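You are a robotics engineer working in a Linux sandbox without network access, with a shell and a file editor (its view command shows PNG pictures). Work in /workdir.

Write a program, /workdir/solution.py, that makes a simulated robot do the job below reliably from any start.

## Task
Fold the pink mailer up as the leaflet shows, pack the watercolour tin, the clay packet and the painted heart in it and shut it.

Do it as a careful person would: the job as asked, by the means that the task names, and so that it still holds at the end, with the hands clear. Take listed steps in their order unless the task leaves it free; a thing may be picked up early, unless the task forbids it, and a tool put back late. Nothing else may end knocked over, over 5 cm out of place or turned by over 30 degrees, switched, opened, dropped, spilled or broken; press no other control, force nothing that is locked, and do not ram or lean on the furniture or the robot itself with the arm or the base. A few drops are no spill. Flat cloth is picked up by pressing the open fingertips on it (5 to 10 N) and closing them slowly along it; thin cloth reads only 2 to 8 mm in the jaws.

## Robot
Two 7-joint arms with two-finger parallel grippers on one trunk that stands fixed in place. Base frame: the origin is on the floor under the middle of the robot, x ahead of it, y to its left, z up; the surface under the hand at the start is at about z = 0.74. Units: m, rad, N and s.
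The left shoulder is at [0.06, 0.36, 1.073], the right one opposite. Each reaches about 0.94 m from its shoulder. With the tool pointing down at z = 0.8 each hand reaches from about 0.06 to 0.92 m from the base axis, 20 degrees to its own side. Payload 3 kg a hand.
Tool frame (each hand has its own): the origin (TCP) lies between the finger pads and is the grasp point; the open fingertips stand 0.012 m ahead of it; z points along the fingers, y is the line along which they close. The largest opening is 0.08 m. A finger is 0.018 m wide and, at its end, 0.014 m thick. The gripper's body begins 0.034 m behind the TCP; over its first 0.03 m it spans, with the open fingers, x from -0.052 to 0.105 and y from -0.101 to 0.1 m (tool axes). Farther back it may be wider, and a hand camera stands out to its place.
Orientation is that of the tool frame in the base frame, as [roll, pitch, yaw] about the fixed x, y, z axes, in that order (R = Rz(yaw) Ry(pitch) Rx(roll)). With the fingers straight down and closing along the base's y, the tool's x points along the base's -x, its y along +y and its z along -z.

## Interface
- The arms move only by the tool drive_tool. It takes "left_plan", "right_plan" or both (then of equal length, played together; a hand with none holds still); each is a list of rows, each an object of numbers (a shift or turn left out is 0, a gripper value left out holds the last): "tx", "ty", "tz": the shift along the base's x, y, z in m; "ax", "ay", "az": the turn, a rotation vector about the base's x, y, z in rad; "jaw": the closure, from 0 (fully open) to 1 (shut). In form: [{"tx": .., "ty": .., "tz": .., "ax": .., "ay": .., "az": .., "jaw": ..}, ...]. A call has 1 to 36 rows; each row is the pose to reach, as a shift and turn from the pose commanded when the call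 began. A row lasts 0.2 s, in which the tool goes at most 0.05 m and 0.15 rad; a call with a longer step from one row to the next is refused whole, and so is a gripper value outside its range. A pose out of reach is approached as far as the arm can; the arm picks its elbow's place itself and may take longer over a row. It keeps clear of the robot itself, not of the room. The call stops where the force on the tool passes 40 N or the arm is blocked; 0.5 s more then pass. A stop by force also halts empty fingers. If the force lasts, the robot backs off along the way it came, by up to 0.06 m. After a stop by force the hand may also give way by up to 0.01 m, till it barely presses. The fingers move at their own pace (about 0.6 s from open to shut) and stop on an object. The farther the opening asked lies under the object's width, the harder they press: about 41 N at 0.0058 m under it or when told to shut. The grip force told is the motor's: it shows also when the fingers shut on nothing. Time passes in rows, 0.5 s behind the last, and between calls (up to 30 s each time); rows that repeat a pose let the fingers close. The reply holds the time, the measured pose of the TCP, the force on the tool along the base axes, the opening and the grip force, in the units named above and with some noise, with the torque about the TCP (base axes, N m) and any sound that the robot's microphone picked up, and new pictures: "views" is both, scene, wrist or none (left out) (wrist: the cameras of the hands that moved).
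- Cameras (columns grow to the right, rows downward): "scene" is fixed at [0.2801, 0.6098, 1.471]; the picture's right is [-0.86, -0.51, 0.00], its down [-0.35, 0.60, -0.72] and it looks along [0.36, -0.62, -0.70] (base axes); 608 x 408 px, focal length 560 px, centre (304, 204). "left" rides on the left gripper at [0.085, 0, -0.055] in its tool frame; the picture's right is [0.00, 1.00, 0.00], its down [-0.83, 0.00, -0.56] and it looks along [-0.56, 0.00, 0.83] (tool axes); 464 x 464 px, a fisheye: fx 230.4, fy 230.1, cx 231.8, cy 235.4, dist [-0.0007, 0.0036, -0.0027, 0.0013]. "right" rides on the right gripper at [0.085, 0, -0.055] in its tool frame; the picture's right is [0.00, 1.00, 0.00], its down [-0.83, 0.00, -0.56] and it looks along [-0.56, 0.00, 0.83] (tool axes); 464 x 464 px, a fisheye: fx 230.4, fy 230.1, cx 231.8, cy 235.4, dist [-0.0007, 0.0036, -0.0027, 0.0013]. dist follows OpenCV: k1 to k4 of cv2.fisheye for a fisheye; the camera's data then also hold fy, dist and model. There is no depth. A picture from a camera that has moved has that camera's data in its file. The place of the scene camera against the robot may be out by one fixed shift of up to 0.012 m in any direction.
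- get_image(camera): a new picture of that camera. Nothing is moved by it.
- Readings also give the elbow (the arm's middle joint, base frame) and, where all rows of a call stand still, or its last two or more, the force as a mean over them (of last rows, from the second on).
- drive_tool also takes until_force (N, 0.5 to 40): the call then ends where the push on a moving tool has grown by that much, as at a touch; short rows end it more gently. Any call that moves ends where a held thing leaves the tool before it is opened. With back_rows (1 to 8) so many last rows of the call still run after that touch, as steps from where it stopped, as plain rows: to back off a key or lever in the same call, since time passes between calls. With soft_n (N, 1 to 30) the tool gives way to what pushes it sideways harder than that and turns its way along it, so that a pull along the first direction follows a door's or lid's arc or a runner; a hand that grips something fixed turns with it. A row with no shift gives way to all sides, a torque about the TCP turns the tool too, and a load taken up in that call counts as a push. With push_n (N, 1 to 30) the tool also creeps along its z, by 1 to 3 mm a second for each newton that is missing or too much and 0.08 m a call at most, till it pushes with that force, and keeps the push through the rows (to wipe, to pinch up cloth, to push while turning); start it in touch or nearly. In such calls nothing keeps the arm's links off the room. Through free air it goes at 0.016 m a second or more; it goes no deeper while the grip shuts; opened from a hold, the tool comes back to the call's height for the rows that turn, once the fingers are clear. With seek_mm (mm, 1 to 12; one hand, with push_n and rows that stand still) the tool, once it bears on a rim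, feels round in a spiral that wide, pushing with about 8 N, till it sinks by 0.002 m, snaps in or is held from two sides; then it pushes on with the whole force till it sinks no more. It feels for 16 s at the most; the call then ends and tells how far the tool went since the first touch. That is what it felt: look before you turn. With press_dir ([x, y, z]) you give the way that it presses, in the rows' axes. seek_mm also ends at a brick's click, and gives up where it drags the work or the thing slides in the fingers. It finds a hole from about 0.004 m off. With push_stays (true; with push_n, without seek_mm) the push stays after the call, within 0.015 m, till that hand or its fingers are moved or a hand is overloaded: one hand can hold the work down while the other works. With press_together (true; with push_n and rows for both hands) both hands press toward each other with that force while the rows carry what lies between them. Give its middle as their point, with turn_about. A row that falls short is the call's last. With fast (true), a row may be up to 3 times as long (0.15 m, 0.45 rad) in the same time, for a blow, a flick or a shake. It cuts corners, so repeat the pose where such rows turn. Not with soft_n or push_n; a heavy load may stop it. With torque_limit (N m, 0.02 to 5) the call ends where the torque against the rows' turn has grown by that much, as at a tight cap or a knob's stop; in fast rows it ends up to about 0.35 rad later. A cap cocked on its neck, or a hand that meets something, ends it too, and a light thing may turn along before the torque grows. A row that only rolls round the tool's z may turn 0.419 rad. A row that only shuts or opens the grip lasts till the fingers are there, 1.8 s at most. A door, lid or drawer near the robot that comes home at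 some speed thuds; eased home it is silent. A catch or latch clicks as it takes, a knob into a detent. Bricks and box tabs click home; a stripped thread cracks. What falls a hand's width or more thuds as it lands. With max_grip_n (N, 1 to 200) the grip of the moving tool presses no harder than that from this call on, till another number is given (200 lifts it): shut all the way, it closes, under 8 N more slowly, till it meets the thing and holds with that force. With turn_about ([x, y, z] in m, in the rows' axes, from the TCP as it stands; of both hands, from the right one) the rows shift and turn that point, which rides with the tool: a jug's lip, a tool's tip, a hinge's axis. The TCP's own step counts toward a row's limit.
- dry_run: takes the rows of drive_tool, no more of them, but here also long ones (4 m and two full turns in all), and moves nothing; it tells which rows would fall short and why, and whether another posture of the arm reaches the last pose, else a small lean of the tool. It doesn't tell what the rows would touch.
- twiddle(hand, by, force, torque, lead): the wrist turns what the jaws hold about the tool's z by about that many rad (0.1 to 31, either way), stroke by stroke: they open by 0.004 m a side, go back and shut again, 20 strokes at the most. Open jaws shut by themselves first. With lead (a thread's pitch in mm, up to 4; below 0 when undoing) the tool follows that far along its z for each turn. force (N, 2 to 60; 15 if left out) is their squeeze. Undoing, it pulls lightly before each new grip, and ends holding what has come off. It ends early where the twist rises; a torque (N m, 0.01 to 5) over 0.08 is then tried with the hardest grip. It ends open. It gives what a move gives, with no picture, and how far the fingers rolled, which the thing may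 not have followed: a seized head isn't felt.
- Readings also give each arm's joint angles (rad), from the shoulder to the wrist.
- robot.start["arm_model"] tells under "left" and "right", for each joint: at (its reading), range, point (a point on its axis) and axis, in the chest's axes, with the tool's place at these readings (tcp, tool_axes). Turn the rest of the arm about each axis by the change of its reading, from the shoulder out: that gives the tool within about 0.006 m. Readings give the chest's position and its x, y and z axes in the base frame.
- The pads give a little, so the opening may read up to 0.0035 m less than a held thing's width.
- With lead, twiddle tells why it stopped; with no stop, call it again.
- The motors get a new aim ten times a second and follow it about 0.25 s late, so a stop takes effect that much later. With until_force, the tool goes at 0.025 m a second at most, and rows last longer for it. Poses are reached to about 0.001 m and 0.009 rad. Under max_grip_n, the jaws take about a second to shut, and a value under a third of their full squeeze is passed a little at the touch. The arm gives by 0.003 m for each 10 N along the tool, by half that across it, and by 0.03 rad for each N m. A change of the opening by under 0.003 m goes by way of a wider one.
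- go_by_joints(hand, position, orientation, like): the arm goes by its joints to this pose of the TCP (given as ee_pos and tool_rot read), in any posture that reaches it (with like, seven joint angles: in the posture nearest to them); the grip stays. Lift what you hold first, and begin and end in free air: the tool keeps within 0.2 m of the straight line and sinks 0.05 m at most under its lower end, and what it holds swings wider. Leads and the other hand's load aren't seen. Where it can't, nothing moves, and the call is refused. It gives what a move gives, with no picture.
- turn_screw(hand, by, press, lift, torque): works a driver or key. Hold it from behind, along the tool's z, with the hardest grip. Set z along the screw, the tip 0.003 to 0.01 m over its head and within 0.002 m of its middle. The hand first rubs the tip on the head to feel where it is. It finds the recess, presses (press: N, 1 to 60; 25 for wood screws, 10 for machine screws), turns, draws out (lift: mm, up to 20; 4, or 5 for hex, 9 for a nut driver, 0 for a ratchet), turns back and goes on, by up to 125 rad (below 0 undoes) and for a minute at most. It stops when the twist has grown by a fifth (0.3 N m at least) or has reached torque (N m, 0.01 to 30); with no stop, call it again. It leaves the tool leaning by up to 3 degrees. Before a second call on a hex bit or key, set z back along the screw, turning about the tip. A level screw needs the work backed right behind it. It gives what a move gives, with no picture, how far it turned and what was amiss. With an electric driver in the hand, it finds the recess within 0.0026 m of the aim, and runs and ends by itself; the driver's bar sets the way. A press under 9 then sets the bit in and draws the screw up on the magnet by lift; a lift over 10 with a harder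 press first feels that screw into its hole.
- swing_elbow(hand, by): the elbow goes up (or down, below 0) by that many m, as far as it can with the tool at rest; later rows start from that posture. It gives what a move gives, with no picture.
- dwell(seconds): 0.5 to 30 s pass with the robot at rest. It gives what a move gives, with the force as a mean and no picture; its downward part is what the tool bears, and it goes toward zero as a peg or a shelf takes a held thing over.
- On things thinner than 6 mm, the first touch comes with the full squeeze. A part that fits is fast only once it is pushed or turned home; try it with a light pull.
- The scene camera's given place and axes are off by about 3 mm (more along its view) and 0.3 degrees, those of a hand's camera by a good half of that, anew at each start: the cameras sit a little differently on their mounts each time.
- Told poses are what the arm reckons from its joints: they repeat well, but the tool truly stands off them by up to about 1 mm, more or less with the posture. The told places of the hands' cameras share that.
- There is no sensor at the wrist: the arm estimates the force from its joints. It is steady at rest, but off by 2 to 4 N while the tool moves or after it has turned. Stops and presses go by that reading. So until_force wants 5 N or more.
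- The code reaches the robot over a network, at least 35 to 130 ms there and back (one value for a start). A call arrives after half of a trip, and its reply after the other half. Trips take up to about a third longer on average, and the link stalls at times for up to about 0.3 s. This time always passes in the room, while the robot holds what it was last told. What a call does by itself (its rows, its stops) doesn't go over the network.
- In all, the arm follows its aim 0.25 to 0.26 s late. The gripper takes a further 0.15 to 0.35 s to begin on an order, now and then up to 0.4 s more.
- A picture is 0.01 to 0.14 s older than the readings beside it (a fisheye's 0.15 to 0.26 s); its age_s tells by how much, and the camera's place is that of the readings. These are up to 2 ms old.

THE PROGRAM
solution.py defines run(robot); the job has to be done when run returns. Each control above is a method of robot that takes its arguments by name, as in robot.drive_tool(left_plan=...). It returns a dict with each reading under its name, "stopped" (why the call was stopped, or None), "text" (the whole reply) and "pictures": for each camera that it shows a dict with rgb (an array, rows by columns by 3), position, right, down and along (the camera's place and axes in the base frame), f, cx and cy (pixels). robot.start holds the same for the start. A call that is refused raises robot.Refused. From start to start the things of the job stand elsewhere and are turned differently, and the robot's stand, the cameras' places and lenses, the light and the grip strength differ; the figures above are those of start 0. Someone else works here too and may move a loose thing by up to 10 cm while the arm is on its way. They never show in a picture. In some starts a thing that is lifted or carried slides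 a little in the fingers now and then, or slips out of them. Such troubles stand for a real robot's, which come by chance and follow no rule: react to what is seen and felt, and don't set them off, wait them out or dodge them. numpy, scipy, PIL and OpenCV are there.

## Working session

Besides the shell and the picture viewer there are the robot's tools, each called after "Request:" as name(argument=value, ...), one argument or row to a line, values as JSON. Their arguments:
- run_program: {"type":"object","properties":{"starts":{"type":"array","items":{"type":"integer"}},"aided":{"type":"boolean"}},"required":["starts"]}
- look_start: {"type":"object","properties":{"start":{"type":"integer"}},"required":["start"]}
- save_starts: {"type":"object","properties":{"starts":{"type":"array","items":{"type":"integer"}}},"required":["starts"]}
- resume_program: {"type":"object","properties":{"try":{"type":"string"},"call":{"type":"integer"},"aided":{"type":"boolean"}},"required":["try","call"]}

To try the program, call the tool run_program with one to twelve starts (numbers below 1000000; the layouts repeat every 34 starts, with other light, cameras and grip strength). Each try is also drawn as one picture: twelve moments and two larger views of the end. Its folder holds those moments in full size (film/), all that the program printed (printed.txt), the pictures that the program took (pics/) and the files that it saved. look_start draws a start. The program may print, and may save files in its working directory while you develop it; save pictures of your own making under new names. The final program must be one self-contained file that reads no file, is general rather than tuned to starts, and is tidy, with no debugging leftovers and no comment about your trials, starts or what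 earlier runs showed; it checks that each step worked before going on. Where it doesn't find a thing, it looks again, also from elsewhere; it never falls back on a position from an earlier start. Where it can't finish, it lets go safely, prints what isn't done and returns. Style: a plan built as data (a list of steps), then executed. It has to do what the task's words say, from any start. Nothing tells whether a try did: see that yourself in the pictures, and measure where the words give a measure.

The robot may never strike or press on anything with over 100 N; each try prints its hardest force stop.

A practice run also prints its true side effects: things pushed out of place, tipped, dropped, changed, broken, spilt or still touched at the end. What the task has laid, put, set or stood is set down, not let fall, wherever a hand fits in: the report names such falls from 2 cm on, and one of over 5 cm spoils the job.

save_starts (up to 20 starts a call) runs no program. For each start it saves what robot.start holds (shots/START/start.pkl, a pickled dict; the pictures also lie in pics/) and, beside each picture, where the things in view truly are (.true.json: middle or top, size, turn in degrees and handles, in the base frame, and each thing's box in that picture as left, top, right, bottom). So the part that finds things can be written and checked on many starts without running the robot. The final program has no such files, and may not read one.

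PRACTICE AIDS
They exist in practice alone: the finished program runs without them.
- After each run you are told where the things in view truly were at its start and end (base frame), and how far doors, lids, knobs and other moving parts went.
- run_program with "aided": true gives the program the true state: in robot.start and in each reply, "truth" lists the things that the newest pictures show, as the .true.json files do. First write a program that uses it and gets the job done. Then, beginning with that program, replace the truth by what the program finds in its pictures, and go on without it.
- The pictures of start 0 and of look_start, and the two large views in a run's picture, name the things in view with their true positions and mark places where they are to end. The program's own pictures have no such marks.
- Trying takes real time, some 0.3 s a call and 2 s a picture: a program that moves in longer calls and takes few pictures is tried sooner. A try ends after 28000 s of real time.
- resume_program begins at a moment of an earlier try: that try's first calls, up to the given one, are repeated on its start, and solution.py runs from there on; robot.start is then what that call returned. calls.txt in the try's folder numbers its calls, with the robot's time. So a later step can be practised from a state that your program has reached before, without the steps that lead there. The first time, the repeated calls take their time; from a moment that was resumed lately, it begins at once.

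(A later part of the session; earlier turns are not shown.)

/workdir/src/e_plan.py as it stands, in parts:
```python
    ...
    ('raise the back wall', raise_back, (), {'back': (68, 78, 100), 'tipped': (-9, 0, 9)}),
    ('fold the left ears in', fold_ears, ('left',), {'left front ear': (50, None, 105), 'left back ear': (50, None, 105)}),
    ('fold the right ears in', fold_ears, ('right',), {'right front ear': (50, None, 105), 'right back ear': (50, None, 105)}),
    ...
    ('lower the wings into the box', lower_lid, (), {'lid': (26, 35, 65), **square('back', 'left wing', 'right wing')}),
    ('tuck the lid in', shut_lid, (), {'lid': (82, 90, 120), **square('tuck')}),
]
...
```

```bash
cd /workdir && sed -i "s/(50, None, 105)/(66, None, 105)/g; s/'lid': (82, 90, 120)/'lid': (82, 90, 135)/" src/e_plan.py && cat src/{a_head,b_vision,c_arms,d_steps,e_plan}.py > solution.py && cp solution.py dev/final_v3.py && awk 'length>140' solution.py; python -m pyflakes solution.py 2>&1 | head; python -c "import solution"; grep -nE "open\(|pickle|truth|log\(" solution.py; cat src/b_vision.py
```

```text
python3.13: No module named pyflakes
127:        self.tone = np.log(self.rgb + 4)
344:    pattern = gift_features(name, np.log(drawn + 4), cell)
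1030:def move_into_open(job, name):
1096:        move_into_open(job, name)
# ---------------------------------------------------------------- the mailer's shape

def blank_panels():
    """name: (parent, point on the hinge, hinge axis, outline on the flat blank)"""
    def mirrored(half):
        return half + [(x, -y) for x, y in half[::-1]]

    panels = {
        'floor': (None, (0, 0), Z, mirrored([(-54, 88), (54, 88)])),
        'front': ('floor', (-54, 0), Y, mirrored([(-106, 4), (-110, 9), (-116.5, 11), (-116.5, 85), (-54, 85)])),
        'back': ('floor', (54, 0), -Y, mirrored([(54, 85), (117, 85)])),
        'lid': ('back', (117, 0), -Y, mirrored([(117, 77), (222, 77)])),
        'tuck': ('lid', (222, 0), -Y, mirrored([(222, 71), (264, 71), (275, 66), (280, 55)])),
    }
    ear = [(56.5, 85), (56.5, 131), (60, 134.5), (99, 134.5), (113, 110), (115, 85)]
    sided = {
        'front ear': ('front', 85, [(-x, y) for x, y in ear]),
        'back ear': ('back', 85, ear),
        'wing': ('lid', 77, [(119.5, 77), (130, 100), (150, 118), (166, 130), (198, 130), (216, 77)]),
        'outer': ('floor', 88.2, [(-54, 88.2), (54, 88.2), (54, 151.2), (-54, 151.2)]),
        'top': ('{} outer', 151.2, [(-51, 151.2), (51, 151.2), (51, 158.1), (-51, 158.1)]),
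        'inner': ('{} top', 158.1, [(-51, 158.1), (51, 158.1), (48.5, 220), (-48.5, 220)]),
    }
    for side, s in SIDE.items():
        for name, (parent, hinge, outline) in sided.items():
            panels[f'{side} {name}'] = (parent.format(side), (0, s * hinge), s * X, [(x, s * y) for x, y in outline])
    return panels


def rim_points(outline, spacing=6):
    corners = np.array(outline, float)
    runs = [np.linspace(a, b, int(np.linalg.norm(b - a) / spacing) + 1, endpoint=False)
            for a, b in zip(corners, np.roll(corners, -1, 0))]
    return np.pad(np.concatenate(runs), ((0, 0), (0, 1)))


PANELS = blank_panels()
RIMS = {name: rim_points(panel[3]) for name, panel in PANELS.items()}
HALF_CARD = 1.5
MOUNT_SPREAD = {(side, i): spread for side in SIDE for i, spread in enumerate([1.5, 1.5, 2, 0.2, 0.2, 0.2])}
FLAT = dict.fromkeys(['x', 'y', 'tipped', *PANELS, *MOUNT_SPREAD], 0.0)


def panel_poses(shape):
    """A shape holds the floor's x, y, turn ('floor') and backward tip, every hinge's angle and the cameras' misalignment."""
    poses = {None: (np.eye(3), np.array([shape['x'], shape['y'], HALF_CARD]))}
    for name, (parent, pivot, axis, _) in PANELS.items():
        R, t = poses[parent]
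        folded = R @ turn(axis, shape[name])
        if parent is None:
            R, folded, pivot = folded, folded @ turn(Y, shape['tipped']), (54, 0)
        poses[name] = (folded, t + (R - folded)[:, :2] @ pivot)
    return poses


def faces(shape, eye):
    """The rim of each panel's face that is turned to the eye."""
    poses = panel_poses(shape)
    rims = []
    for name, rim in RIMS.items():
        R, t = poses[name]
        rims.append(rim @ R.T + t + R[:, 2] * np.clip((eye - t) @ R[:, 2] / 10, -HALF_CARD, HALF_CARD))
    return rims


# ---------------------------------------------------------------- seeing

MAGENTA = np.float32([1, -1.75, 0.75])  # nil on white, wood and the blue table


def sample(image, pixels, outside=0):
    pixels = pixels.astype(np.float32)
    return cv2.remap(image, pixels[..., 0], pixels[..., 1], cv2.INTER_LINEAR, borderValue=outside)


def level_grid(xs, ys, height):
    return np.stack(np.meshgrid(xs, ys, [height], indexing='ij'), -1)[:, :, 0]


class View:
    """One picture, its camera, and which of its pixels are pink or may be hidden by the robot."""

    def __init__(self, side, picture, shape, robot_balls=()):
        self.side, self.picture = side, picture
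        self.align(shape)
        self.rgb = cv2.GaussianBlur(np.asarray(picture['rgb'], np.float32), (0, 0), 0.7)
        self.tone = np.log(self.rgb + 4)
        self.warm = self.tone[..., 0] - self.tone[..., 2]
        magenta, light = self.tone @ MAGENTA, self.rgb[..., 1]
        cast = np.median(magenta[(magenta < 0.18) & (light > 50) & (light < 200)])
        share = (magenta - cast * np.interp(light, [180, 250], [1, 0])) / np.interp(light, [100, 180, 250], [0.4, 0.3, 0.03])
        red, _, blue = self.rgb.transpose(2, 0, 1) / np.percentile(self.rgb[..., 0], 99.9)
        bleached = np.clip((red - 0.945) / 0.025, 0, 1) * np.clip((blue - 0.68) / 0.08, 0, 1) * (share < 0.5)
        glare = np.maximum(np.clip((light - 225) / 15, 0, 1), bleached)
        self.pink = np.float32(np.clip(1.6 * share - 0.3, 0, 1) * (1 - glare) + 0.5 * glare)
        self.rosy = self.rgb @ MAGENTA + 15 * self.pink
        rows, cols = np.indices(self.pink.shape)
        hidden = np.uint8(np.hypot(cols - picture['cx'], rows - picture['cy']) > 1.08 * picture['f'])
        ring = np.array([[cosd(a), sind(a)] for a in range(0, 360, 20)])
        for centre, radius in robot_balls:
            sight = centre - self.eye
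            distance = np.linalg.norm(sight)
            if sight @ self.axes[2] > 0 and distance > 1.1 * radius:
                across = np.linalg.svd(sight[None])[2][1:] * radius / np.sqrt(1 - (radius / distance) ** 2)
                cv2.fillPoly(hidden, [np.int32(self.project(centre + ring @ across))], 1)
        self.vote = np.float32((2 * self.pink - 1 + 0.5 * glare) * ((hidden == 0) | (self.pink > 0.7)))
        self.clear = np.float32(hidden == 0)
        self.legible = np.float32(1 - glare)

    def align(self, shape):
        offset = np.array([shape[self.side, i] for i in range(6)])
        told = np.array([self.picture[axis] for axis in ('right', 'down', 'along')])
        self.eye = np.array(self.picture['position']) * 1000 - TABLE + offset[:3] @ told
        self.axes = turn(offset[3:], 1) @ told

    def project(self, points):
        picture = self.picture
        q = (points - self.eye) @ self.axes.T
        radius = np.hypot(q[..., 0], q[..., 1]) + 1e-9
        angle = np.arctan2(radius, q[..., 2])
        scale = angle * np.polyval([*picture['dist'][::-1], 1], np.minimum(angle, 1.6) ** 2) / radius
        return q[..., :2] * scale[..., None] * [picture['f'], picture['fy']] + [picture['cx'] - 0.5, picture['cy'] - 0.5]

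    def outline(self, shape):
        self.align(shape)
        rims = faces(shape, self.eye)
        return np.split(self.project(np.concatenate(rims)), np.cumsum([len(r) for r in rims])[:-1])

    def cover(self, polygons):
        mask = np.zeros(self.pink.shape, np.uint8)
        for polygon in polygons:
            cv2.fillPoly(mask, [np.int32(polygon * 16)], 1, shift=4)
        return mask

    def overlap(self, shape):
        """Pink pixels less other pixels under the shape."""
        mask = self.cover(self.outline(shape))
        return cv2.mean(self.vote, mask)[0] * cv2.countNonZero(mask)

    def midpoints(self, shape):
        return np.concatenate([(p + np.roll(p, -1, 0)) / 2 for p in self.outline(shape)])

    def edge_offsets(self, shape, reach):
        """For the rim pieces on the silhouette: index, outward normal, pixels to where the pink ends (or nan)."""
        polygons = self.outline(shape)
        mask = np.float32(self.cover(polygons))
        run = np.concatenate([np.roll(p, -1, 0) - p for p in polygons])
        middle = np.concatenate(polygons) + run / 2
        normal = run[:, ::-1] * [1, -1] / (np.linalg.norm(run, axis=1, keepdims=True) + 1e-9)
        normal *= np.concatenate([[np.sign(cv2.contourArea(np.float32(p), True))] * len(p) for p in polygons])[:, None]

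        def along(image, steps):
            return sample(image, middle[:, None] + normal[:, None] * np.array(steps)[:, None])

        index = np.flatnonzero((along(mask, [2, 4, 6]).max(1) < 0.5) & (along(self.clear, [-3, 0, 3]).min(1) > 0.5)
                               & (along(self.legible, [-3, 3]).max(1) > 0.5))
        steps = np.arange(-reach - 3, reach + 3.1, 0.5)
        windows = np.lib.stride_tricks.sliding_window_view(along(self.pink, steps), 13, axis=1)[index]
        drop = windows[..., :6].mean(2) - windows[..., 7:].mean(2)
        best = np.argmax(drop - 0.2 * np.abs(steps[6:-6]) / reach, axis=1)
        each = np.arange(len(index))
        profile = np.lib.stride_tricks.sliding_window_view(along(self.rosy, steps), 13, axis=1)[index, best]
        fall = np.maximum(-np.diff(profile), 0) ** 2 + 1e-9
        offset = steps[6:-6][best] + fall @ np.arange(-2.75, 3, 0.5) / fall.sum(1)
        return index, normal[index], np.where(drop[each, best] > 0.3, offset, np.nan)

    def from_above(self, image, xs, ys, height=0.0):
        return sample(image, self.project(level_grid(xs, ys, height)))


def refine(views, guess, spread, reaches=(14, 10, 7, 5, 3, 3)):
    """Fits the shape's silhouette to the pink edges; also gives the share of the silhouette that agrees."""
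    keys = list(spread)
    shape = dict(guess)
    stiffness = np.array([spread[k] for k in keys], float) ** -2
    agreement = 0
    for reach in reaches:
        slopes, offsets = [], []
        for view in views:
            index, normal, offset = view.edge_offsets(shape, reach)
            here = view.midpoints(shape)[index]
            moved = [view.midpoints({**shape, k: shape[k] + 0.2})[index] for k in keys]
            slopes.append(np.stack([((m - here) * normal).sum(1) / 0.2 for m in moved], 1))
            offsets.append(offset)
        slopes, offsets = np.concatenate(slopes), np.nan_to_num(np.concatenate(offsets), nan=1e3)
        agreement = np.sum(np.abs(offsets) < 2.5) / max(len(offsets), 40)
        weight = 0.15 / (1 + (offsets / (0.6 * reach)) ** 2) ** 2
        pull = stiffness * [guess[k] - shape[k] for k in keys]
        step = np.linalg.solve((slopes.T * weight) @ slopes + np.diag(stiffness), (slopes.T * weight) @ offsets + pull)
        shape.update({k: shape[k] + d for k, d in zip(keys, step)})
    return shape, agreement


def search(views, guess, spread):
    """Tries each uncertain value in turn over a wide range and keeps what covers the pink best."""
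    def merit(shape):
        return sum(v.overlap(shape) for v in views) - 25 * sum(abs(shape[k] - guess[k]) / s for k, s in spread.items())

    shape = dict(guess)
    for steps in ([-6, -4.5, -3, -2, -1, 0, 1, 2, 3, 4.5, 6], [-2, -1, -0.5, 0, 0.5, 1, 2]):
        for key, size in spread.items():
            values = shape[key] + size * np.array(steps)
            if key not in ('x', 'y', 'floor'):
                values = np.unique(np.clip(values, 0, 100))
            shape = max(({**shape, key: value} for value in values), key=merit)
    return shape


def hinge_by_edges(view, shape, name):
    """The angle at which a panel's rim best follows the picture's edges: for pink card in front of pink card."""
    edges = cv2.GaussianBlur(np.hypot(*np.gradient(view.tone[..., 1])), (0, 0), 2)

    def strength(angle):
        R, t = panel_poses({**shape, name: angle})[name]
        return np.sqrt(sample(edges, view.project(RIMS[name] @ R.T + t)[None])).mean()

    return max(range(0, 111, 3), key=strength)


def find_blank(views, flat):
    """Where the flat blank lies, searched over the whole table."""
    cell = 4
    xs, ys = np.arange(50, 1150, cell), np.arange(-600, 900, cell)
    votes = sum(view.from_above(view.vote, xs, ys, 3) for view in views)
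    best = (-np.inf, None)
    for angle in range(-60, 61, 4):
        shape = {**flat, 'x': 300, 'y': 300, 'floor': angle}
        stencil = np.zeros((600 // cell, 600 // cell), np.float32)
        for rim in faces(shape, 1000 * Z):
            cv2.fillPoly(stencil, [np.int32(np.round(rim[:, 1::-1] / cell))], 1)
        _, score, _, (col, row) = cv2.minMaxLoc(cv2.matchTemplate(votes, stencil, cv2.TM_CCORR))
        if score > best[0]:
            best = (score, {**shape, 'x': xs[row] + 300.0, 'y': ys[col] + 300.0})
    return best[1]


def find_table_edge(views, shape):
    """The x at which the warm floor gives way to the blue table, on both sides of the blank; None if unseen."""
    xs = np.arange(shape['x'] - 330, shape['x'], 1.0)
    found = []
    for view in views:
        ys = shape['y'] + np.arange(-250, 251, 10.0)
        warm = view.from_above(np.clip(view.warm, -0.1, 0.3), xs, ys)
        plain = view.from_above(view.clear * (view.pink < 0.5), xs, ys)
        for column, ok in zip(warm.T, plain.T):
            drop = np.convolve(column, np.repeat([-0.1, 0.1], 10), 'valid') * (np.convolve(ok, np.ones(20), 'valid') > 19.5)
            if drop.max() > 0.25:
                found.append(xs[drop.argmax()] + 9.5)
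    return np.median(found) if len(found) >= 8 else None


# ---------------------------------------------------------------- the gifts

def bar(up, left, height, width):
    return [(up + a * height / 2, left + b * width / 2) for a, b in ((1, 1), (1, -1), (-1, -1), (-1, 1))]


PAINTS = [(150, 55, 55), (160, 95, 50), (165, 135, 45), (60, 105, 75), (75, 110, 150), (115, 80, 135)]
HALF_HEART = [(-20, 0), (-8, 13), (0, 21), (7, 24.5), (15, 22), (19.5, 16), (19.5, 8), (13, 0)]
GIFT_HEIGHT, BOARD_HEIGHT = 16, 6
GIFT_SIZES = {'tin': (44, 70), 'clay': (36, 62), 'heart': (39, 49)}
GIFT_LOOKS = {  # size of the patch that is matched, its ground colour, and the marks on it
    'tin': ((38, 64), (35, 55, 85), [(bar(1, 0, 4, 56), (90, 105, 125)), (bar(13, 15, 5, 28), (90, 105, 125))]
            + [(bar(-12, 25 - 10 * i, 8.5, 8.5), paint) for i, paint in enumerate(PAINTS)]),
    'clay': ((30, 58), (150, 138, 100), [(bar(6.2, left, 5, width), (115, 88, 58)) for left, width in ((19, 12), (3.5, 14), (-15.5, 19))]
             + [(bar(-5.6, left, 3, width), (126, 104, 72)) for left, width in ((6.5, 22), (-12.5, 10))]),
    'heart': ((48, 56), (130, 105, 80), [(HALF_HEART + [(u, -v) for u, v in HALF_HEART[::-1]], (130, 40, 50))]),
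}
SURE = {'tin': 0.55, 'clay': 0.6, 'heart': 0.8}  # the least score of a true match
HUES = {'tin': (0.1, -0.35), 'clay': (0.1, 0.6), 'heart': (1.3, 0.95), 'card': (0.5, 0.45), 'sunlit card': (0.2, 0.15)}


def gift_features(name, tone, cell):
    """What the gift is known by, with shadows taken out as far as may be."""
    red, green, blue = tone.transpose(2, 0, 1)
    if name == 'heart':
        return (tone @ MAGENTA)[..., None]
    light = green if name == 'tin' else blue  # sunlight bleaches the packet's other colours
    ground = cv2.morphologyEx(light, cv2.MORPH_CLOSE, np.ones((int(9 / cell) | 1,) * 2))
    ink = np.clip(ground - light, 0, 0.6)
    if name == 'tin':
        return np.dstack([red - green, blue - green, 0.3 * ink])
    return np.float32(np.dstack([2 * (red - green), ink, 3 * np.gradient(ground, cell, axis=0)]))


def likeness(seen, pattern, faintest=0.5):
    """The correlation with the pattern at each place, marked down where the contrast is far off."""
    contrast = np.maximum(cv2.matchTemplate(seen, pattern, cv2.TM_CCORR) / np.sum(pattern ** 2), 1e-3)
    return cv2.matchTemplate(seen, pattern, cv2.TM_CCOEFF_NORMED) * np.minimum(1, np.minimum(contrast / faintest, 2 / contrast))


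def share_of(mask, pattern):
    window = np.ones(pattern.shape[:2], np.float32)
    return cv2.matchTemplate(np.float32(mask), window / window.size, cv2.TM_CCORR)


def match_gift(view, name, centre, top, reach, angles, cell):
    """Matches of the gift's top face near centre, one for each turn, best first: score, x, y, turn."""
    size, ground, marks = GIFT_LOOKS[name]
    drawn = np.full((size[0] * 4, size[1] * 4, 3), ground, np.float32)
    for outline, colour in marks:
        cv2.fillPoly(drawn, [np.int32((np.array(outline) * 4 + np.array(size) * 2)[:, ::-1])], colour)
    drawn = cv2.resize(cv2.GaussianBlur(drawn, (0, 0), 4), None, fx=0.25 / cell, fy=0.25 / cell, interpolation=cv2.INTER_AREA)
    pattern = gift_features(name, np.log(drawn + 4), cell)
    pattern -= pattern.mean((0, 1))
    us, vs = [(np.arange(n + 2 * int(reach / cell)) - int(reach / cell) - (n - 1) / 2) * cell for n in pattern.shape[:2]]
    grid = level_grid(us, vs, top)
    matches = []
    for angle in angles:
        R = turn(Z, angle)
        pixels = view.project(grid @ R.T + [*centre, 0])
        tone = sample(view.tone, pixels)
        seen = gift_features(name, tone, cell)
        if name == 'heart':  # its sides are as red as its top: keep what is red at the foot too
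            seen = np.minimum(seen, gift_features(name, sample(view.tone, view.project(grid @ R.T + [*centre, -GIFT_HEIGHT])), cell))
        scores = likeness(seen, pattern)
        if name == 'clay':  # it is beige, or bleached by the sun so that only faint print is left
            faded = likeness(seen[..., 1:], pattern[..., 1:], faintest=0.06) * share_of(sample(view.legible, pixels, 1) < 0.5, pattern)
            scores = np.maximum(scores * share_of(tone[..., 1] - tone[..., 2] > 0.02, pattern), 0.85 * faded)
        _, score, _, (col, row) = cv2.minMaxLoc(scores)
        matches.append((score, *(centre + R[:2, :2] @ (np.array([row, col]) - int(reach / cell)) * cell), angle))
    return sorted(matches, reverse=True)


def ground_under(view, place):
    """The height of what a gift lies on: the wooden board, or the blue table."""
    ring = np.array([[place[0] + 45 * cosd(a), place[1] + 45 * sind(a), BOARD_HEIGHT] for a in range(0, 360, 10)])
    wooden = sample(view.warm, view.project(ring[None])) > np.percentile(view.warm[view.clear > 0], 25) + 0.25
    return BOARD_HEIGHT * (wooden.mean() > 0.55)


def find_gift(view, name, centre, top, reach):
    rough = match_gift(view, name, centre, top, reach, range(-180, 180, 8), 1.5)[:5]
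    return max(match_gift(view, name, (x, y), top, 4, np.arange(-6, 7, 1.5) + a, 0.5)[0] for _, x, y, a in rough)


def box_contents(view, origin, axes):
    """The gifts that show in the box, known by colour however they lie, and the range of y that each takes up."""
    xs, ys = np.arange(-44.0, 52), np.arange(-80.0, 81)
    tone = sample(view.tone, view.project(level_grid(xs, ys, 2 * HALF_CARD + GIFT_HEIGHT) @ axes.T + origin))
    hue = np.dstack([tone @ MAGENTA, tone[..., 0] - tone[..., 2]])
    nearest = np.array(list(HUES))[np.argmin([np.linalg.norm(hue - known, axis=2) for known in HUES.values()], axis=0)]
    contents = {}
    for name in GIFT_SIZES:
        patch = cv2.morphologyEx(np.uint8(nearest == name), cv2.MORPH_OPEN, np.ones((5, 5)))
        patch = cv2.morphologyEx(patch, cv2.MORPH_CLOSE, np.ones((7, 7)))
        for first, _, across, _, area in cv2.connectedComponentsWithStats(patch)[2][1:]:
            if area > 700 and 15 < across < 90:
                contents[name] = (ys[first], ys[first] + across)
    return contents
```

Request:
run_program(
  starts=[188,189,190,191,192,193,194,195,196,197,198,199],
)

```text
start 188: the program ran to its end; ended at 680 s after 328 calls; force stops 0; side effects: none; picture: runs/073_start188/film.png
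truly, at the start (base frame, m): pink mailer middle [0.513, 0.275, 0.741], turned -90.0 degrees; watercolour tin middle [0.584, -0.086, 0.754], turned -82.0 degrees; pink mailer inside top [0.517, 0.275, 0.743], turned -90.0 degrees; clay packet middle [0.5, -0.091, 0.754], turned -91.0 degrees; painted heart middle [0.414, -0.097, 0.754], turned -76.0 degrees; pink mailer left outer wall middle [0.513, 0.395, 0.741], turned to -0.0 degrees (shut 90.0, open 0.0); pink mailer left wall top middle [0.513, 0.43, 0.741], turned to 0.0 degrees (shut 90.0, open 0.0); pink mailer left back ear middle [0.597, 0.384, 0.741], turned to 0.0 degrees (shut 90.0, open 0.0); pink mailer left inner wall middle [0.513, 0.464, 0.741], turned to 0.0 degrees (shut 90.0, open 0.0); pink mailer left front ear middle [0.429, 0.384, 0.741], turned to -0.0 degrees (shut 90.0, open 0.0); pink mailer back wall middle [0.599, 0.275, 0.741], turned to -0.0 degrees (shut 90.0, open 0.0); pink mailer front wall middle [0.428, 0.275, 0.741], turned to 0.0 degrees (shut 90.0, open 0.0); pink mailer left lid wing middle [0.683, 0.375, 0.741], turned to 0.0 degrees (shut 90.0, open 0.0); gift board middle [0.5, -0.091, 0.743], turned -86.0 degrees; pink mailer lid middle [0.682, 0.275, 0.741], turned to -0.0 degrees (shut 90.0, open 0.0); pink mailer right back ear middle [0.597, 0.166, 0.741], turned to 0.0 degrees (shut 90.0, open 0.0)
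truly, at the end (base frame, m): pink mailer left wall top middle [0.443, 0.278, 0.805], turned to 89.1 degrees (shut 90.0, open 0.0); pink mailer right wall top middle [0.437, 0.108, 0.805], turned to 89.7 degrees (shut 90.0, open 0.0); pink mailer left outer wall middle [0.443, 0.281, 0.773], turned to 89.6 degrees (shut 90.0, open 0.0); gift board middle [0.5, -0.091, 0.743], turned -86.0 degrees; pink mailer right outer wall middle [0.437, 0.104, 0.773], turned to 89.6 degrees (shut 90.0, open 0.0); pink mailer left inner wall middle [0.442, 0.274, 0.774], turned to 90.2 degrees (shut 90.0, open 0.0); pink mailer right inner wall middle [0.438, 0.111, 0.774], turned to 89.6 degrees (shut 90.0, open 0.0); pink mailer lid middle [0.44, 0.193, 0.802], turned to 91.3 degrees (shut 90.0, open 0.0); pink mailer tuck flap middle [0.389, 0.194, 0.772], turned to 88.2 degrees (shut 90.0, open 0.0); pink mailer front wall middle [0.384, 0.194, 0.773], turned to 86.3 degrees (shut 90.0, open 0.0); flower centre middle [0.393, -0.385, 0.747], turned 0.0 degrees; short stem middle [0.397, -0.458, 0.807], turned -90.0 degrees; tallest stem middle [0.505, -0.458, 0.827], turned -90.0 degrees; shortest stem middle [0.451, -0.458, 0.797], turned -90.0 degrees
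truly, parts that move: pink mailer left outer wall turns from 90 (shut) to 0 (open) degrees: -0 at the start, -0 to 90.4 on the way, 89.6 at the end; pink mailer left wall top turns from 90 (shut) to 0 (open) degrees: 0 at the start, -0.6 to 99.3 on the way, 89.1 at the end; pink mailer left back ear turns from 90 (shut) to 0 (open) degrees: 0 at the start, -1.4 to 137.1 on the way, 89.5 at the end; pink mailer left inner wall turns from 90 (shut) to 0 (open) degrees: 0 at the start, 0 to 107.2 on the way, 90.2 at the end; pink mailer left front ear turns from 90 (shut) to 0 (open) degrees: -0 at the start, -8 to 140.2 on the way, 89.4 at the end; pink mailer back wall turns from 90 (shut) to 0 (open) degrees: -0 at the start, -0 to 91.2 on the way, 91.2 at the end; pink mailer front wall turns from 90 (shut) to 0 (open) degrees: 0 at the start, 0 to 140.3 on the way, 86.3 at the end; pink mailer left lid wing turns from 90 (shut) to 0 (open) degrees: 0 at the start, -0.3 to 130.4 on the way, 89 at the end
The mailer is folded, packed and shut.

start 189: the program ran to its end; ended at 666 s after 326 calls; force stops 0; side effects: none; picture: runs/073_start189/film.png
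truly, at the start (base frame, m): pink mailer middle [0.639, 0.205, 0.741], turned -91.0 degrees; watercolour tin middle [0.743, -0.189, 0.754], turned -85.0 degrees; pink mailer inside top [0.643, 0.205, 0.743], turned -91.0 degrees; clay packet middle [0.658, -0.19, 0.754], turned -94.0 degrees; painted heart middle [0.572, -0.192, 0.754], turned -79.0 degrees; pink mailer front wall middle [0.554, 0.208, 0.741], turned to 0.0 degrees (shut 90.0, open 0.0); gift board middle [0.658, -0.19, 0.743], turned -89.0 degrees; pink mailer right front ear middle [0.552, 0.099, 0.741], turned to -0.0 degrees (shut 90.0, open 0.0); pink mailer left front ear middle [0.558, 0.316, 0.741], turned to -0.0 degrees (shut 90.0, open 0.0); pink mailer right outer wall middle [0.636, 0.086, 0.741], turned to -0.0 degrees (shut 90.0, open 0.0); pink mailer right wall top middle [0.635, 0.051, 0.741], turned to 0.0 degrees (shut 90.0, open 0.0); pink mailer left outer wall middle [0.642, 0.325, 0.741], turned to -0.0 degrees (shut 90.0, open 0.0); flower centre middle [0.543, -0.485, 0.747], turned 0.0 degrees; pink mailer right inner wall middle [0.634, 0.016, 0.741], turned to 0.0 degrees (shut 90.0, open 0.0); flower centre middle [0.597, -0.485, 0.747], turned 0.0 degrees; pink mailer left wall top middle [0.643, 0.36, 0.741], turned to 0.0 degrees (shut 90.0, open 0.0)
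truly, at the end (base frame, m): pink mailer middle [0.557, 0.138, 0.741], turned -89.0 degrees; pink mailer right wall top middle [0.558, 0.053, 0.805], turned to 89.1 degrees (shut 90.0, open 0.0); pink mailer left wall top middle [0.556, 0.223, 0.805], turned to 90.0 degrees (shut 90.0, open 0.0); pink mailer right outer wall middle [0.558, 0.049, 0.773], turned to 89.6 degrees (shut 90.0, open 0.0); pink mailer left outer wall middle [0.556, 0.227, 0.773], turned to 89.6 degrees (shut 90.0, open 0.0); pink mailer right inner wall middle [0.558, 0.057, 0.774], turned to 90.2 degrees (shut 90.0, open 0.0); pink mailer left inner wall middle [0.556, 0.219, 0.774], turned to 89.3 degrees (shut 90.0, open 0.0); gift board middle [0.658, -0.19, 0.743], turned -89.0 degrees; pink mailer lid middle [0.557, 0.138, 0.802], turned to 91.3 degrees (shut 90.0, open 0.0); pink mailer front wall middle [0.501, 0.137, 0.773], turned to 86.2 degrees (shut 90.0, open 0.0)
truly, parts that move: pink mailer front wall turns from 90 (shut) to 0 (open) degrees: 0 at the start, 0 to 139.7 on the way, 86.2 at the end; pink mailer right front ear turns from 90 (shut) to 0 (open) degrees: -0 at the start, -6.7 to 138.7 on the way, 89.4 at the end; pink mailer left front ear turns from 90 (shut) to 0 (open) degrees: -0 at the start, -6.7 to 135.8 on the way, 89.4 at the end; pink mailer right outer wall turns from 90 (shut) to 0 (open) degrees: -0 at the start, -0.2 to 90.4 on the way, 89.6 at the end; pink mailer right wall top turns from 90 (shut) to 0 (open) degrees: 0 at the start, -0.5 to 94.7 on the way, 89.1 at the end; pink mailer left outer wall turns from 90 (shut) to 0 (open) degrees: -0 at the start, -0.2 to 90.4 on the way, 89.6 at the end; pink mailer right inner wall turns from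 90 (shut) to 0 (open) degrees: 0 at the start, 0 to 109.8 on the way, 90.2 at the end; pink mailer left wall top turns from 90 (shut) to 0 (open) degrees: 0 at the start, -0.5 to 97.9 on the way, 90 at the end
The mailer is folded, packed and shut.

start 190: the program ran to its end; ended at 715 s after 348 calls; force stops 0; side effects: none; picture: runs/073_start190/film.png
truly, at the start (base frame, m): pink mailer middle [0.613, 0.275, 0.741], turned -90.0 degrees; watercolour tin middle [0.685, -0.123, 0.754], turned -93.0 degrees; pink mailer inside top [0.617, 0.275, 0.743], turned -90.0 degrees; clay packet middle [0.601, -0.113, 0.754], turned -102.0 degrees; painted heart middle [0.516, -0.102, 0.754], turned -87.0 degrees; gift board middle [0.601, -0.113, 0.743], turned -97.0 degrees; pink mailer front wall middle [0.528, 0.275, 0.741], turned to 0.0 degrees (shut 90.0, open 0.0); pink mailer left outer wall middle [0.613, 0.395, 0.741], turned to -0.0 degrees (shut 90.0, open 0.0); pink mailer back wall middle [0.699, 0.275, 0.741], turned to -0.0 degrees (shut 90.0, open 0.0); pink mailer left front ear middle [0.529, 0.384, 0.741], turned to -0.0 degrees (shut 90.0, open 0.0); pink mailer left back ear middle [0.697, 0.384, 0.741], turned to 0.0 degrees (shut 90.0, open 0.0); pink mailer right outer wall middle [0.613, 0.155, 0.741], turned to -0.0 degrees (shut 90.0, open 0.0); pink mailer left wall top middle [0.613, 0.43, 0.741], turned to 0.0 degrees (shut 90.0, open 0.0); pink mailer right front ear middle [0.529, 0.166, 0.741], turned to -0.0 degrees (shut 90.0, open 0.0); pink mailer right back ear middle [0.697, 0.166, 0.741], turned to 0.0 degrees (shut 90.0, open 0.0); pink mailer right wall top middle [0.613, 0.12, 0.741], turned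 to 0.0 degrees (shut 90.0, open 0.0)
truly, at the end (base frame, m): pink mailer middle [0.518, 0.181, 0.741], turned -92.0 degrees; pink mailer left wall top middle [0.521, 0.266, 0.805], turned to 89.8 degrees (shut 90.0, open 0.0); pink mailer right wall top middle [0.515, 0.096, 0.805], turned to 89.7 degrees (shut 90.0, open 0.0); pink mailer left outer wall middle [0.521, 0.269, 0.773], turned to 89.6 degrees (shut 90.0, open 0.0); pink mailer right outer wall middle [0.515, 0.092, 0.773], turned to 89.6 degrees (shut 90.0, open 0.0); pink mailer left inner wall middle [0.521, 0.262, 0.774], turned to 89.5 degrees (shut 90.0, open 0.0); pink mailer right inner wall middle [0.516, 0.099, 0.774], turned to 89.6 degrees (shut 90.0, open 0.0); gift board middle [0.601, -0.113, 0.743], turned -97.0 degrees; pink mailer lid middle [0.519, 0.181, 0.802], turned to 91.3 degrees (shut 90.0, open 0.0); pink mailer front wall middle [0.462, 0.183, 0.773], turned to 86.6 degrees (shut 90.0, open 0.0); flower centre middle [0.547, -0.385, 0.747], turned 0.0 degrees; flower centre middle [0.601, -0.385, 0.747], turned 0.0 degrees; flower centre middle [0.655, -0.385, 0.747], turned 0.0 degrees; short stem middle [0.497, -0.458, 0.807], turned -90.0 degrees; shortest stem middle [0.551, -0.458, 0.797], turned -90.0 degrees; tallest stem middle [0.605, -0.458, 0.827], turned -90.0 degrees
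truly, parts that move: pink mailer front wall turns from 90 (shut) to 0 (open) degrees: 0 at the start, 0 to 140 on the way, 86.6 at the end; pink mailer left outer wall turns from 90 (shut) to 0 (open) degrees: -0 at the start, -0 to 90.4 on the way, 89.6 at the end; pink mailer back wall turns from 90 (shut) to 0 (open) degrees: -0 at the start, -0 to 91.2 on the way, 91.2 at the end; pink mailer left front ear turns from 90 (shut) to 0 (open) degrees: -0 at the start, -7.3 to 138.3 on the way, 89.4 at the end; pink mailer left back ear turns from 90 (shut) to 0 (open) degrees: 0 at the start, -1.4 to 136.5 on the way, 89.5 at the end; pink mailer right outer wall turns from 90 (shut) to 0 (open) degrees: -0 at the start, -0.1 to 90.4 on the way, 89.6 at the end; pink mailer left wall top turns from 90 (shut) to 0 (open) degrees: 0 at the start, -0.6 to 99.1 on the way, 89.8 at the end; pink mailer right front ear turns from 90 (shut) to 0 (open) degrees: -0 at the start, -7.3 to 137.6 on the way, 89.4 at the end
Trouble while trying to fold and lock the left wall: the wall is not between the fingers
The mailer is folded, packed and shut.

start 191: the program ran to its end; ended at 668 s after 331 calls; force stops 0; side effects: none; picture: runs/073_start191/film.png
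truly, at the start (base frame, m): pink mailer middle [0.59, 0.201, 0.741], turned -88.0 degrees; watercolour tin middle [0.678, -0.159, 0.754], turned -90.0 degrees; pink mailer inside top [0.594, 0.201, 0.743], turned -88.0 degrees; clay packet middle [0.594, -0.153, 0.754], turned -99.0 degrees; painted heart middle [0.508, -0.147, 0.754], turned -84.0 degrees; pink mailer left outer wall middle [0.586, 0.321, 0.741], turned to -0.0 degrees (shut 90.0, open 0.0); pink mailer left back ear middle [0.671, 0.312, 0.741], turned to 0.0 degrees (shut 90.0, open 0.0); pink mailer left wall top middle [0.585, 0.356, 0.741], turned to 0.0 degrees (shut 90.0, open 0.0); pink mailer back wall middle [0.676, 0.204, 0.741], turned to -0.0 degrees (shut 90.0, open 0.0); pink mailer left inner wall middle [0.584, 0.39, 0.741], turned to 0.0 degrees (shut 90.0, open 0.0); pink mailer left front ear middle [0.503, 0.307, 0.741], turned to -0.0 degrees (shut 90.0, open 0.0); pink mailer front wall middle [0.505, 0.198, 0.741], turned to 0.0 degrees (shut 90.0, open 0.0); pink mailer left lid wing middle [0.757, 0.306, 0.741], turned to 0.0 degrees (shut 90.0, open 0.0); gift board middle [0.594, -0.153, 0.743], turned -94.0 degrees; pink mailer lid middle [0.759, 0.206, 0.741], turned to -0.0 degrees (shut 90.0, open 0.0); flower centre middle [0.601, -0.485, 0.747], turned 0.0 degrees
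truly, at the end (base frame, m): pink mailer right wall top middle [0.494, 0.099, 0.805], turned to 89.2 degrees (shut 90.0, open 0.0); pink mailer left wall top middle [0.507, 0.268, 0.805], turned to 90.3 degrees (shut 90.0, open 0.0); pink mailer right outer wall middle [0.494, 0.095, 0.773], turned to 89.6 degrees (shut 90.0, open 0.0); pink mailer left outer wall middle [0.508, 0.272, 0.773], turned to 89.6 degrees (shut 90.0, open 0.0); pink mailer right inner wall middle [0.494, 0.102, 0.774], turned to 90.1 degrees (shut 90.0, open 0.0); pink mailer left inner wall middle [0.507, 0.265, 0.774], turned to 89.0 degrees (shut 90.0, open 0.0); gift board middle [0.594, -0.153, 0.743], turned -94.0 degrees; pink mailer lid middle [0.501, 0.183, 0.802], turned to 91.3 degrees (shut 90.0, open 0.0); pink mailer front wall middle [0.445, 0.188, 0.773], turned to 86.7 degrees (shut 90.0, open 0.0); yellow napkin middle [0.858, 0.581, 0.764], its own corners [[0.891, 0.567, 0.744], [0.93, 0.504, 0.751], [0.776, 0.631, 0.741], [0.87, 0.646, 0.74]], 21% lying open
truly, parts that move: pink mailer left outer wall turns from 90 (shut) to 0 (open) degrees: -0 at the start, -0.2 to 90.4 on the way, 89.6 at the end; pink mailer left back ear turns from 90 (shut) to 0 (open) degrees: 0 at the start, -1.4 to 137 on the way, 89.5 at the end; pink mailer left wall top turns from 90 (shut) to 0 (open) degrees: 0 at the start, -0.5 to 99.4 on the way, 90.3 at the end; pink mailer back wall turns from 90 (shut) to 0 (open) degrees: -0 at the start, -0 to 91.2 on the way, 91.2 at the end; pink mailer left inner wall turns from 90 (shut) to 0 (open) degrees: 0 at the start, 0 to 105.8 on the way, 89 at the end; pink mailer left front ear turns from 90 (shut) to 0 (open) degrees: -0 at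 the start, -7 to 141.3 on the way, 89.4 at the end; pink mailer front wall turns from 90 (shut) to 0 (open) degrees: 0 at the start, 0 to 139.9 on the way, 86.7 at the end; pink mailer left lid wing turns from 90 (shut) to 0 (open) degrees: 0 at the start, 0 to 129.6 on the way, 89 at the end
The mailer is folded, packed and shut.

start 192: the program ran to its end; ended at 692 s after 340 calls; force stops 0; side effects: none; picture: runs/073_start192/film.png
truly, at the start (base frame, m): pink mailer middle [0.523, 0.32, 0.741], turned -81.0 degrees; watercolour tin middle [0.64, -0.05, 0.754], turned -80.0 degrees; pink mailer inside top [0.527, 0.321, 0.743], turned -81.0 degrees; clay packet middle [0.556, -0.059, 0.754], turned -89.0 degrees; painted heart middle [0.471, -0.068, 0.754], turned -74.0 degrees; pink mailer front wall middle [0.439, 0.306, 0.741], turned to 0.0 degrees (shut 90.0, open 0.0); pink mailer left front ear middle [0.423, 0.414, 0.741], turned to -0.0 degrees (shut 90.0, open 0.0); pink mailer back wall middle [0.608, 0.334, 0.741], turned to -0.0 degrees (shut 90.0, open 0.0); pink mailer left outer wall middle [0.504, 0.438, 0.741], turned to -0.0 degrees (shut 90.0, open 0.0); pink mailer right front ear middle [0.458, 0.199, 0.741], turned to -0.0 degrees (shut 90.0, open 0.0); pink mailer right outer wall middle [0.543, 0.202, 0.741], turned to -0.0 degrees (shut 90.0, open 0.0); pink mailer left wall top middle [0.498, 0.473, 0.741], turned to 0.0 degrees (shut 90.0, open 0.0); pink mailer left back ear middle [0.589, 0.441, 0.741], turned to 0.0 degrees (shut 90.0, open 0.0); pink mailer right wall top middle [0.548, 0.167, 0.741], turned to 0.0 degrees (shut 90.0, open 0.0); pink mailer right back ear middle [0.624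, 0.226, 0.741], turned to 0.0 degrees (shut 90.0, open 0.0); pink mailer left inner wall middle [0.493, 0.507, 0.741], turned to 0.0 degrees (shut 90.0, open 0.0)
truly, at the end (base frame, m): pink mailer middle [0.491, 0.198, 0.741], turned -88.0 degrees; pink mailer right wall top middle [0.494, 0.113, 0.805], turned to 89.2 degrees (shut 90.0, open 0.0); pink mailer left wall top middle [0.488, 0.283, 0.805], turned to 89.9 degrees (shut 90.0, open 0.0); gift board middle [0.556, -0.059, 0.743], turned -84.0 degrees; pink mailer right outer wall middle [0.494, 0.109, 0.773], turned to 89.6 degrees (shut 90.0, open 0.0); pink mailer left outer wall middle [0.488, 0.286, 0.773], turned to 89.6 degrees (shut 90.0, open 0.0); pink mailer right inner wall middle [0.494, 0.116, 0.774], turned to 90.1 degrees (shut 90.0, open 0.0); pink mailer left inner wall middle [0.488, 0.279, 0.774], turned to 89.5 degrees (shut 90.0, open 0.0); pink mailer lid middle [0.491, 0.198, 0.802], turned to 91.3 degrees (shut 90.0, open 0.0); pink mailer front wall middle [0.435, 0.196, 0.773], turned to 86.5 degrees (shut 90.0, open 0.0); short stem middle [0.447, -0.458, 0.807], turned -90.0 degrees; tallest stem middle [0.555, -0.458, 0.827], turned -90.0 degrees; shortest stem middle [0.501, -0.458, 0.797], turned -90.0 degrees
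truly, parts that move: pink mailer front wall turns from 90 (shut) to 0 (open) degrees: 0 at the start, 0 to 139.6 on the way, 86.5 at the end; pink mailer left front ear turns from 90 (shut) to 0 (open) degrees: -0 at the start, -6.7 to 136.6 on the way, 89.4 at the end; pink mailer back wall turns from 90 (shut) to 0 (open) degrees: -0 at the start, -0 to 91.2 on the way, 91.2 at the end; pink mailer left outer wall turns from 90 (shut) to 0 (open) degrees: -0 at the start, -0.1 to 90.4 on the way, 89.6 at the end; pink mailer right front ear turns from 90 (shut) to 0 (open) degrees: -0 at the start, -6.7 to 138.5 on the way, 89.4 at the end; pink mailer right outer wall turns from 90 (shut) to 0 (open) degrees: -0 at the start, -0.1 to 90.4 on the way, 89.6 at the end; pink mailer left wall top turns from 90 (shut) to 0 (open) degrees: 0 at the start, -0.6 to 99.1 on the way, 89.9 at the end; pink mailer left back ear turns from 90 (shut) to 0 (open) degrees: 0 at the start, -1.4 to 132.2 on the way, 89.5 at the end
Trouble while trying to pack the watercolour tin: the tin is not to be seen in the box
The mailer is folded, packed and shut.

start 193: the program ran to its end; ended at 682 s after 340 calls; force stops 0; side effects: none; picture: runs/073_start193/film.png
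truly, at the start (base frame, m): pink mailer middle [0.553, 0.262, 0.741], turned -84.0 degrees; watercolour tin middle [0.681, -0.136, 0.754], turned -92.0 degrees; pink mailer inside top [0.557, 0.262, 0.743], turned -84.0 degrees; clay packet middle [0.597, -0.127, 0.754], turned -101.0 degrees; painted heart middle [0.511, -0.119, 0.754], turned -86.0 degrees; pink mailer back wall middle [0.638, 0.27, 0.741], turned to -0.0 degrees (shut 90.0, open 0.0); pink mailer front wall middle [0.468, 0.254, 0.741], turned to -0.0 degrees (shut 90.0, open 0.0); pink mailer left outer wall middle [0.541, 0.381, 0.741], turned to -0.0 degrees (shut 90.0, open 0.0); pink mailer left back ear middle [0.626, 0.378, 0.741], turned to 0.0 degrees (shut 90.0, open 0.0); pink mailer left front ear middle [0.459, 0.362, 0.741], turned to -0.0 degrees (shut 90.0, open 0.0); pink mailer left wall top middle [0.538, 0.416, 0.741], turned to 0.0 degrees (shut 90.0, open 0.0); pink mailer right outer wall middle [0.565, 0.142, 0.741], turned to -0.0 degrees (shut 90.0, open 0.0); pink mailer right back ear middle [0.647, 0.162, 0.741], turned to 0.0 degrees (shut 90.0, open 0.0); pink mailer right front ear middle [0.48, 0.145, 0.741], turned to -0.0 degrees (shut 90.0, open 0.0); pink mailer lid middle [0.722, 0.278, 0.741], turned to -0.0 degrees (shut 90.0, open 0.0); gift board middle [0.597, -0.127, 0.743], turned -96.0 degrees
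truly, at the end (base frame, m): pink mailer left wall top middle [0.492, 0.272, 0.805], turned to 90.0 degrees (shut 90.0, open 0.0); pink mailer right wall top middle [0.496, 0.101, 0.805], turned to 89.0 degrees (shut 90.0, open 0.0); pink mailer left outer wall middle [0.492, 0.275, 0.773], turned to 89.6 degrees (shut 90.0, open 0.0); pink mailer right outer wall middle [0.496, 0.098, 0.773], turned to 89.6 degrees (shut 90.0, open 0.0); pink mailer left inner wall middle [0.493, 0.268, 0.774], turned to 89.4 degrees (shut 90.0, open 0.0); pink mailer right inner wall middle [0.495, 0.105, 0.774], turned to 90.4 degrees (shut 90.0, open 0.0); gift board middle [0.597, -0.127, 0.743], turned -96.0 degrees; pink mailer lid middle [0.494, 0.187, 0.802], turned to 91.3 degrees (shut 90.0, open 0.0); pink mailer front wall middle [0.438, 0.186, 0.773], turned to 86.4 degrees (shut 90.0, open 0.0)
truly, parts that move: pink mailer back wall turns from 90 (shut) to 0 (open) degrees: -0 at the start, -0 to 91.2 on the way, 91.2 at the end; pink mailer front wall turns from 90 (shut) to 0 (open) degrees: -0 at the start, -0 to 139.7 on the way, 86.4 at the end; pink mailer left outer wall turns from 90 (shut) to 0 (open) degrees: -0 at the start, -0.1 to 90.4 on the way, 89.6 at the end; pink mailer left back ear turns from 90 (shut) to 0 (open) degrees: 0 at the start, -1.4 to 134.5 on the way, 89.5 at the end; pink mailer left front ear turns from 90 (shut) to 0 (open) degrees: -0 at the start, -6.7 to 136.5 on the way, 89.4 at the end; pink mailer left wall top turns from 90 (shut) to 0 (open) degrees: 0 at the start, -0.6 to 99 on the way, 90 at the end; pink mailer right outer wall turns from 90 (shut) to 0 (open) degrees: -0 at the start, -0.2 to 90.4 on the way, 89.6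 at the end; pink mailer right back ear turns from 90 (shut) to 0 (open) degrees: 0 at the start, -1.4 to 133.5 on the way, 89.4 at the end
Trouble while trying to pack the painted heart: the heart is no longer under the hand
The mailer is folded, packed and shut.

start 194: the program ran to its end; ended at 647 s after 317 calls; force stops 0; side effects: none; picture: runs/073_start194/film.png
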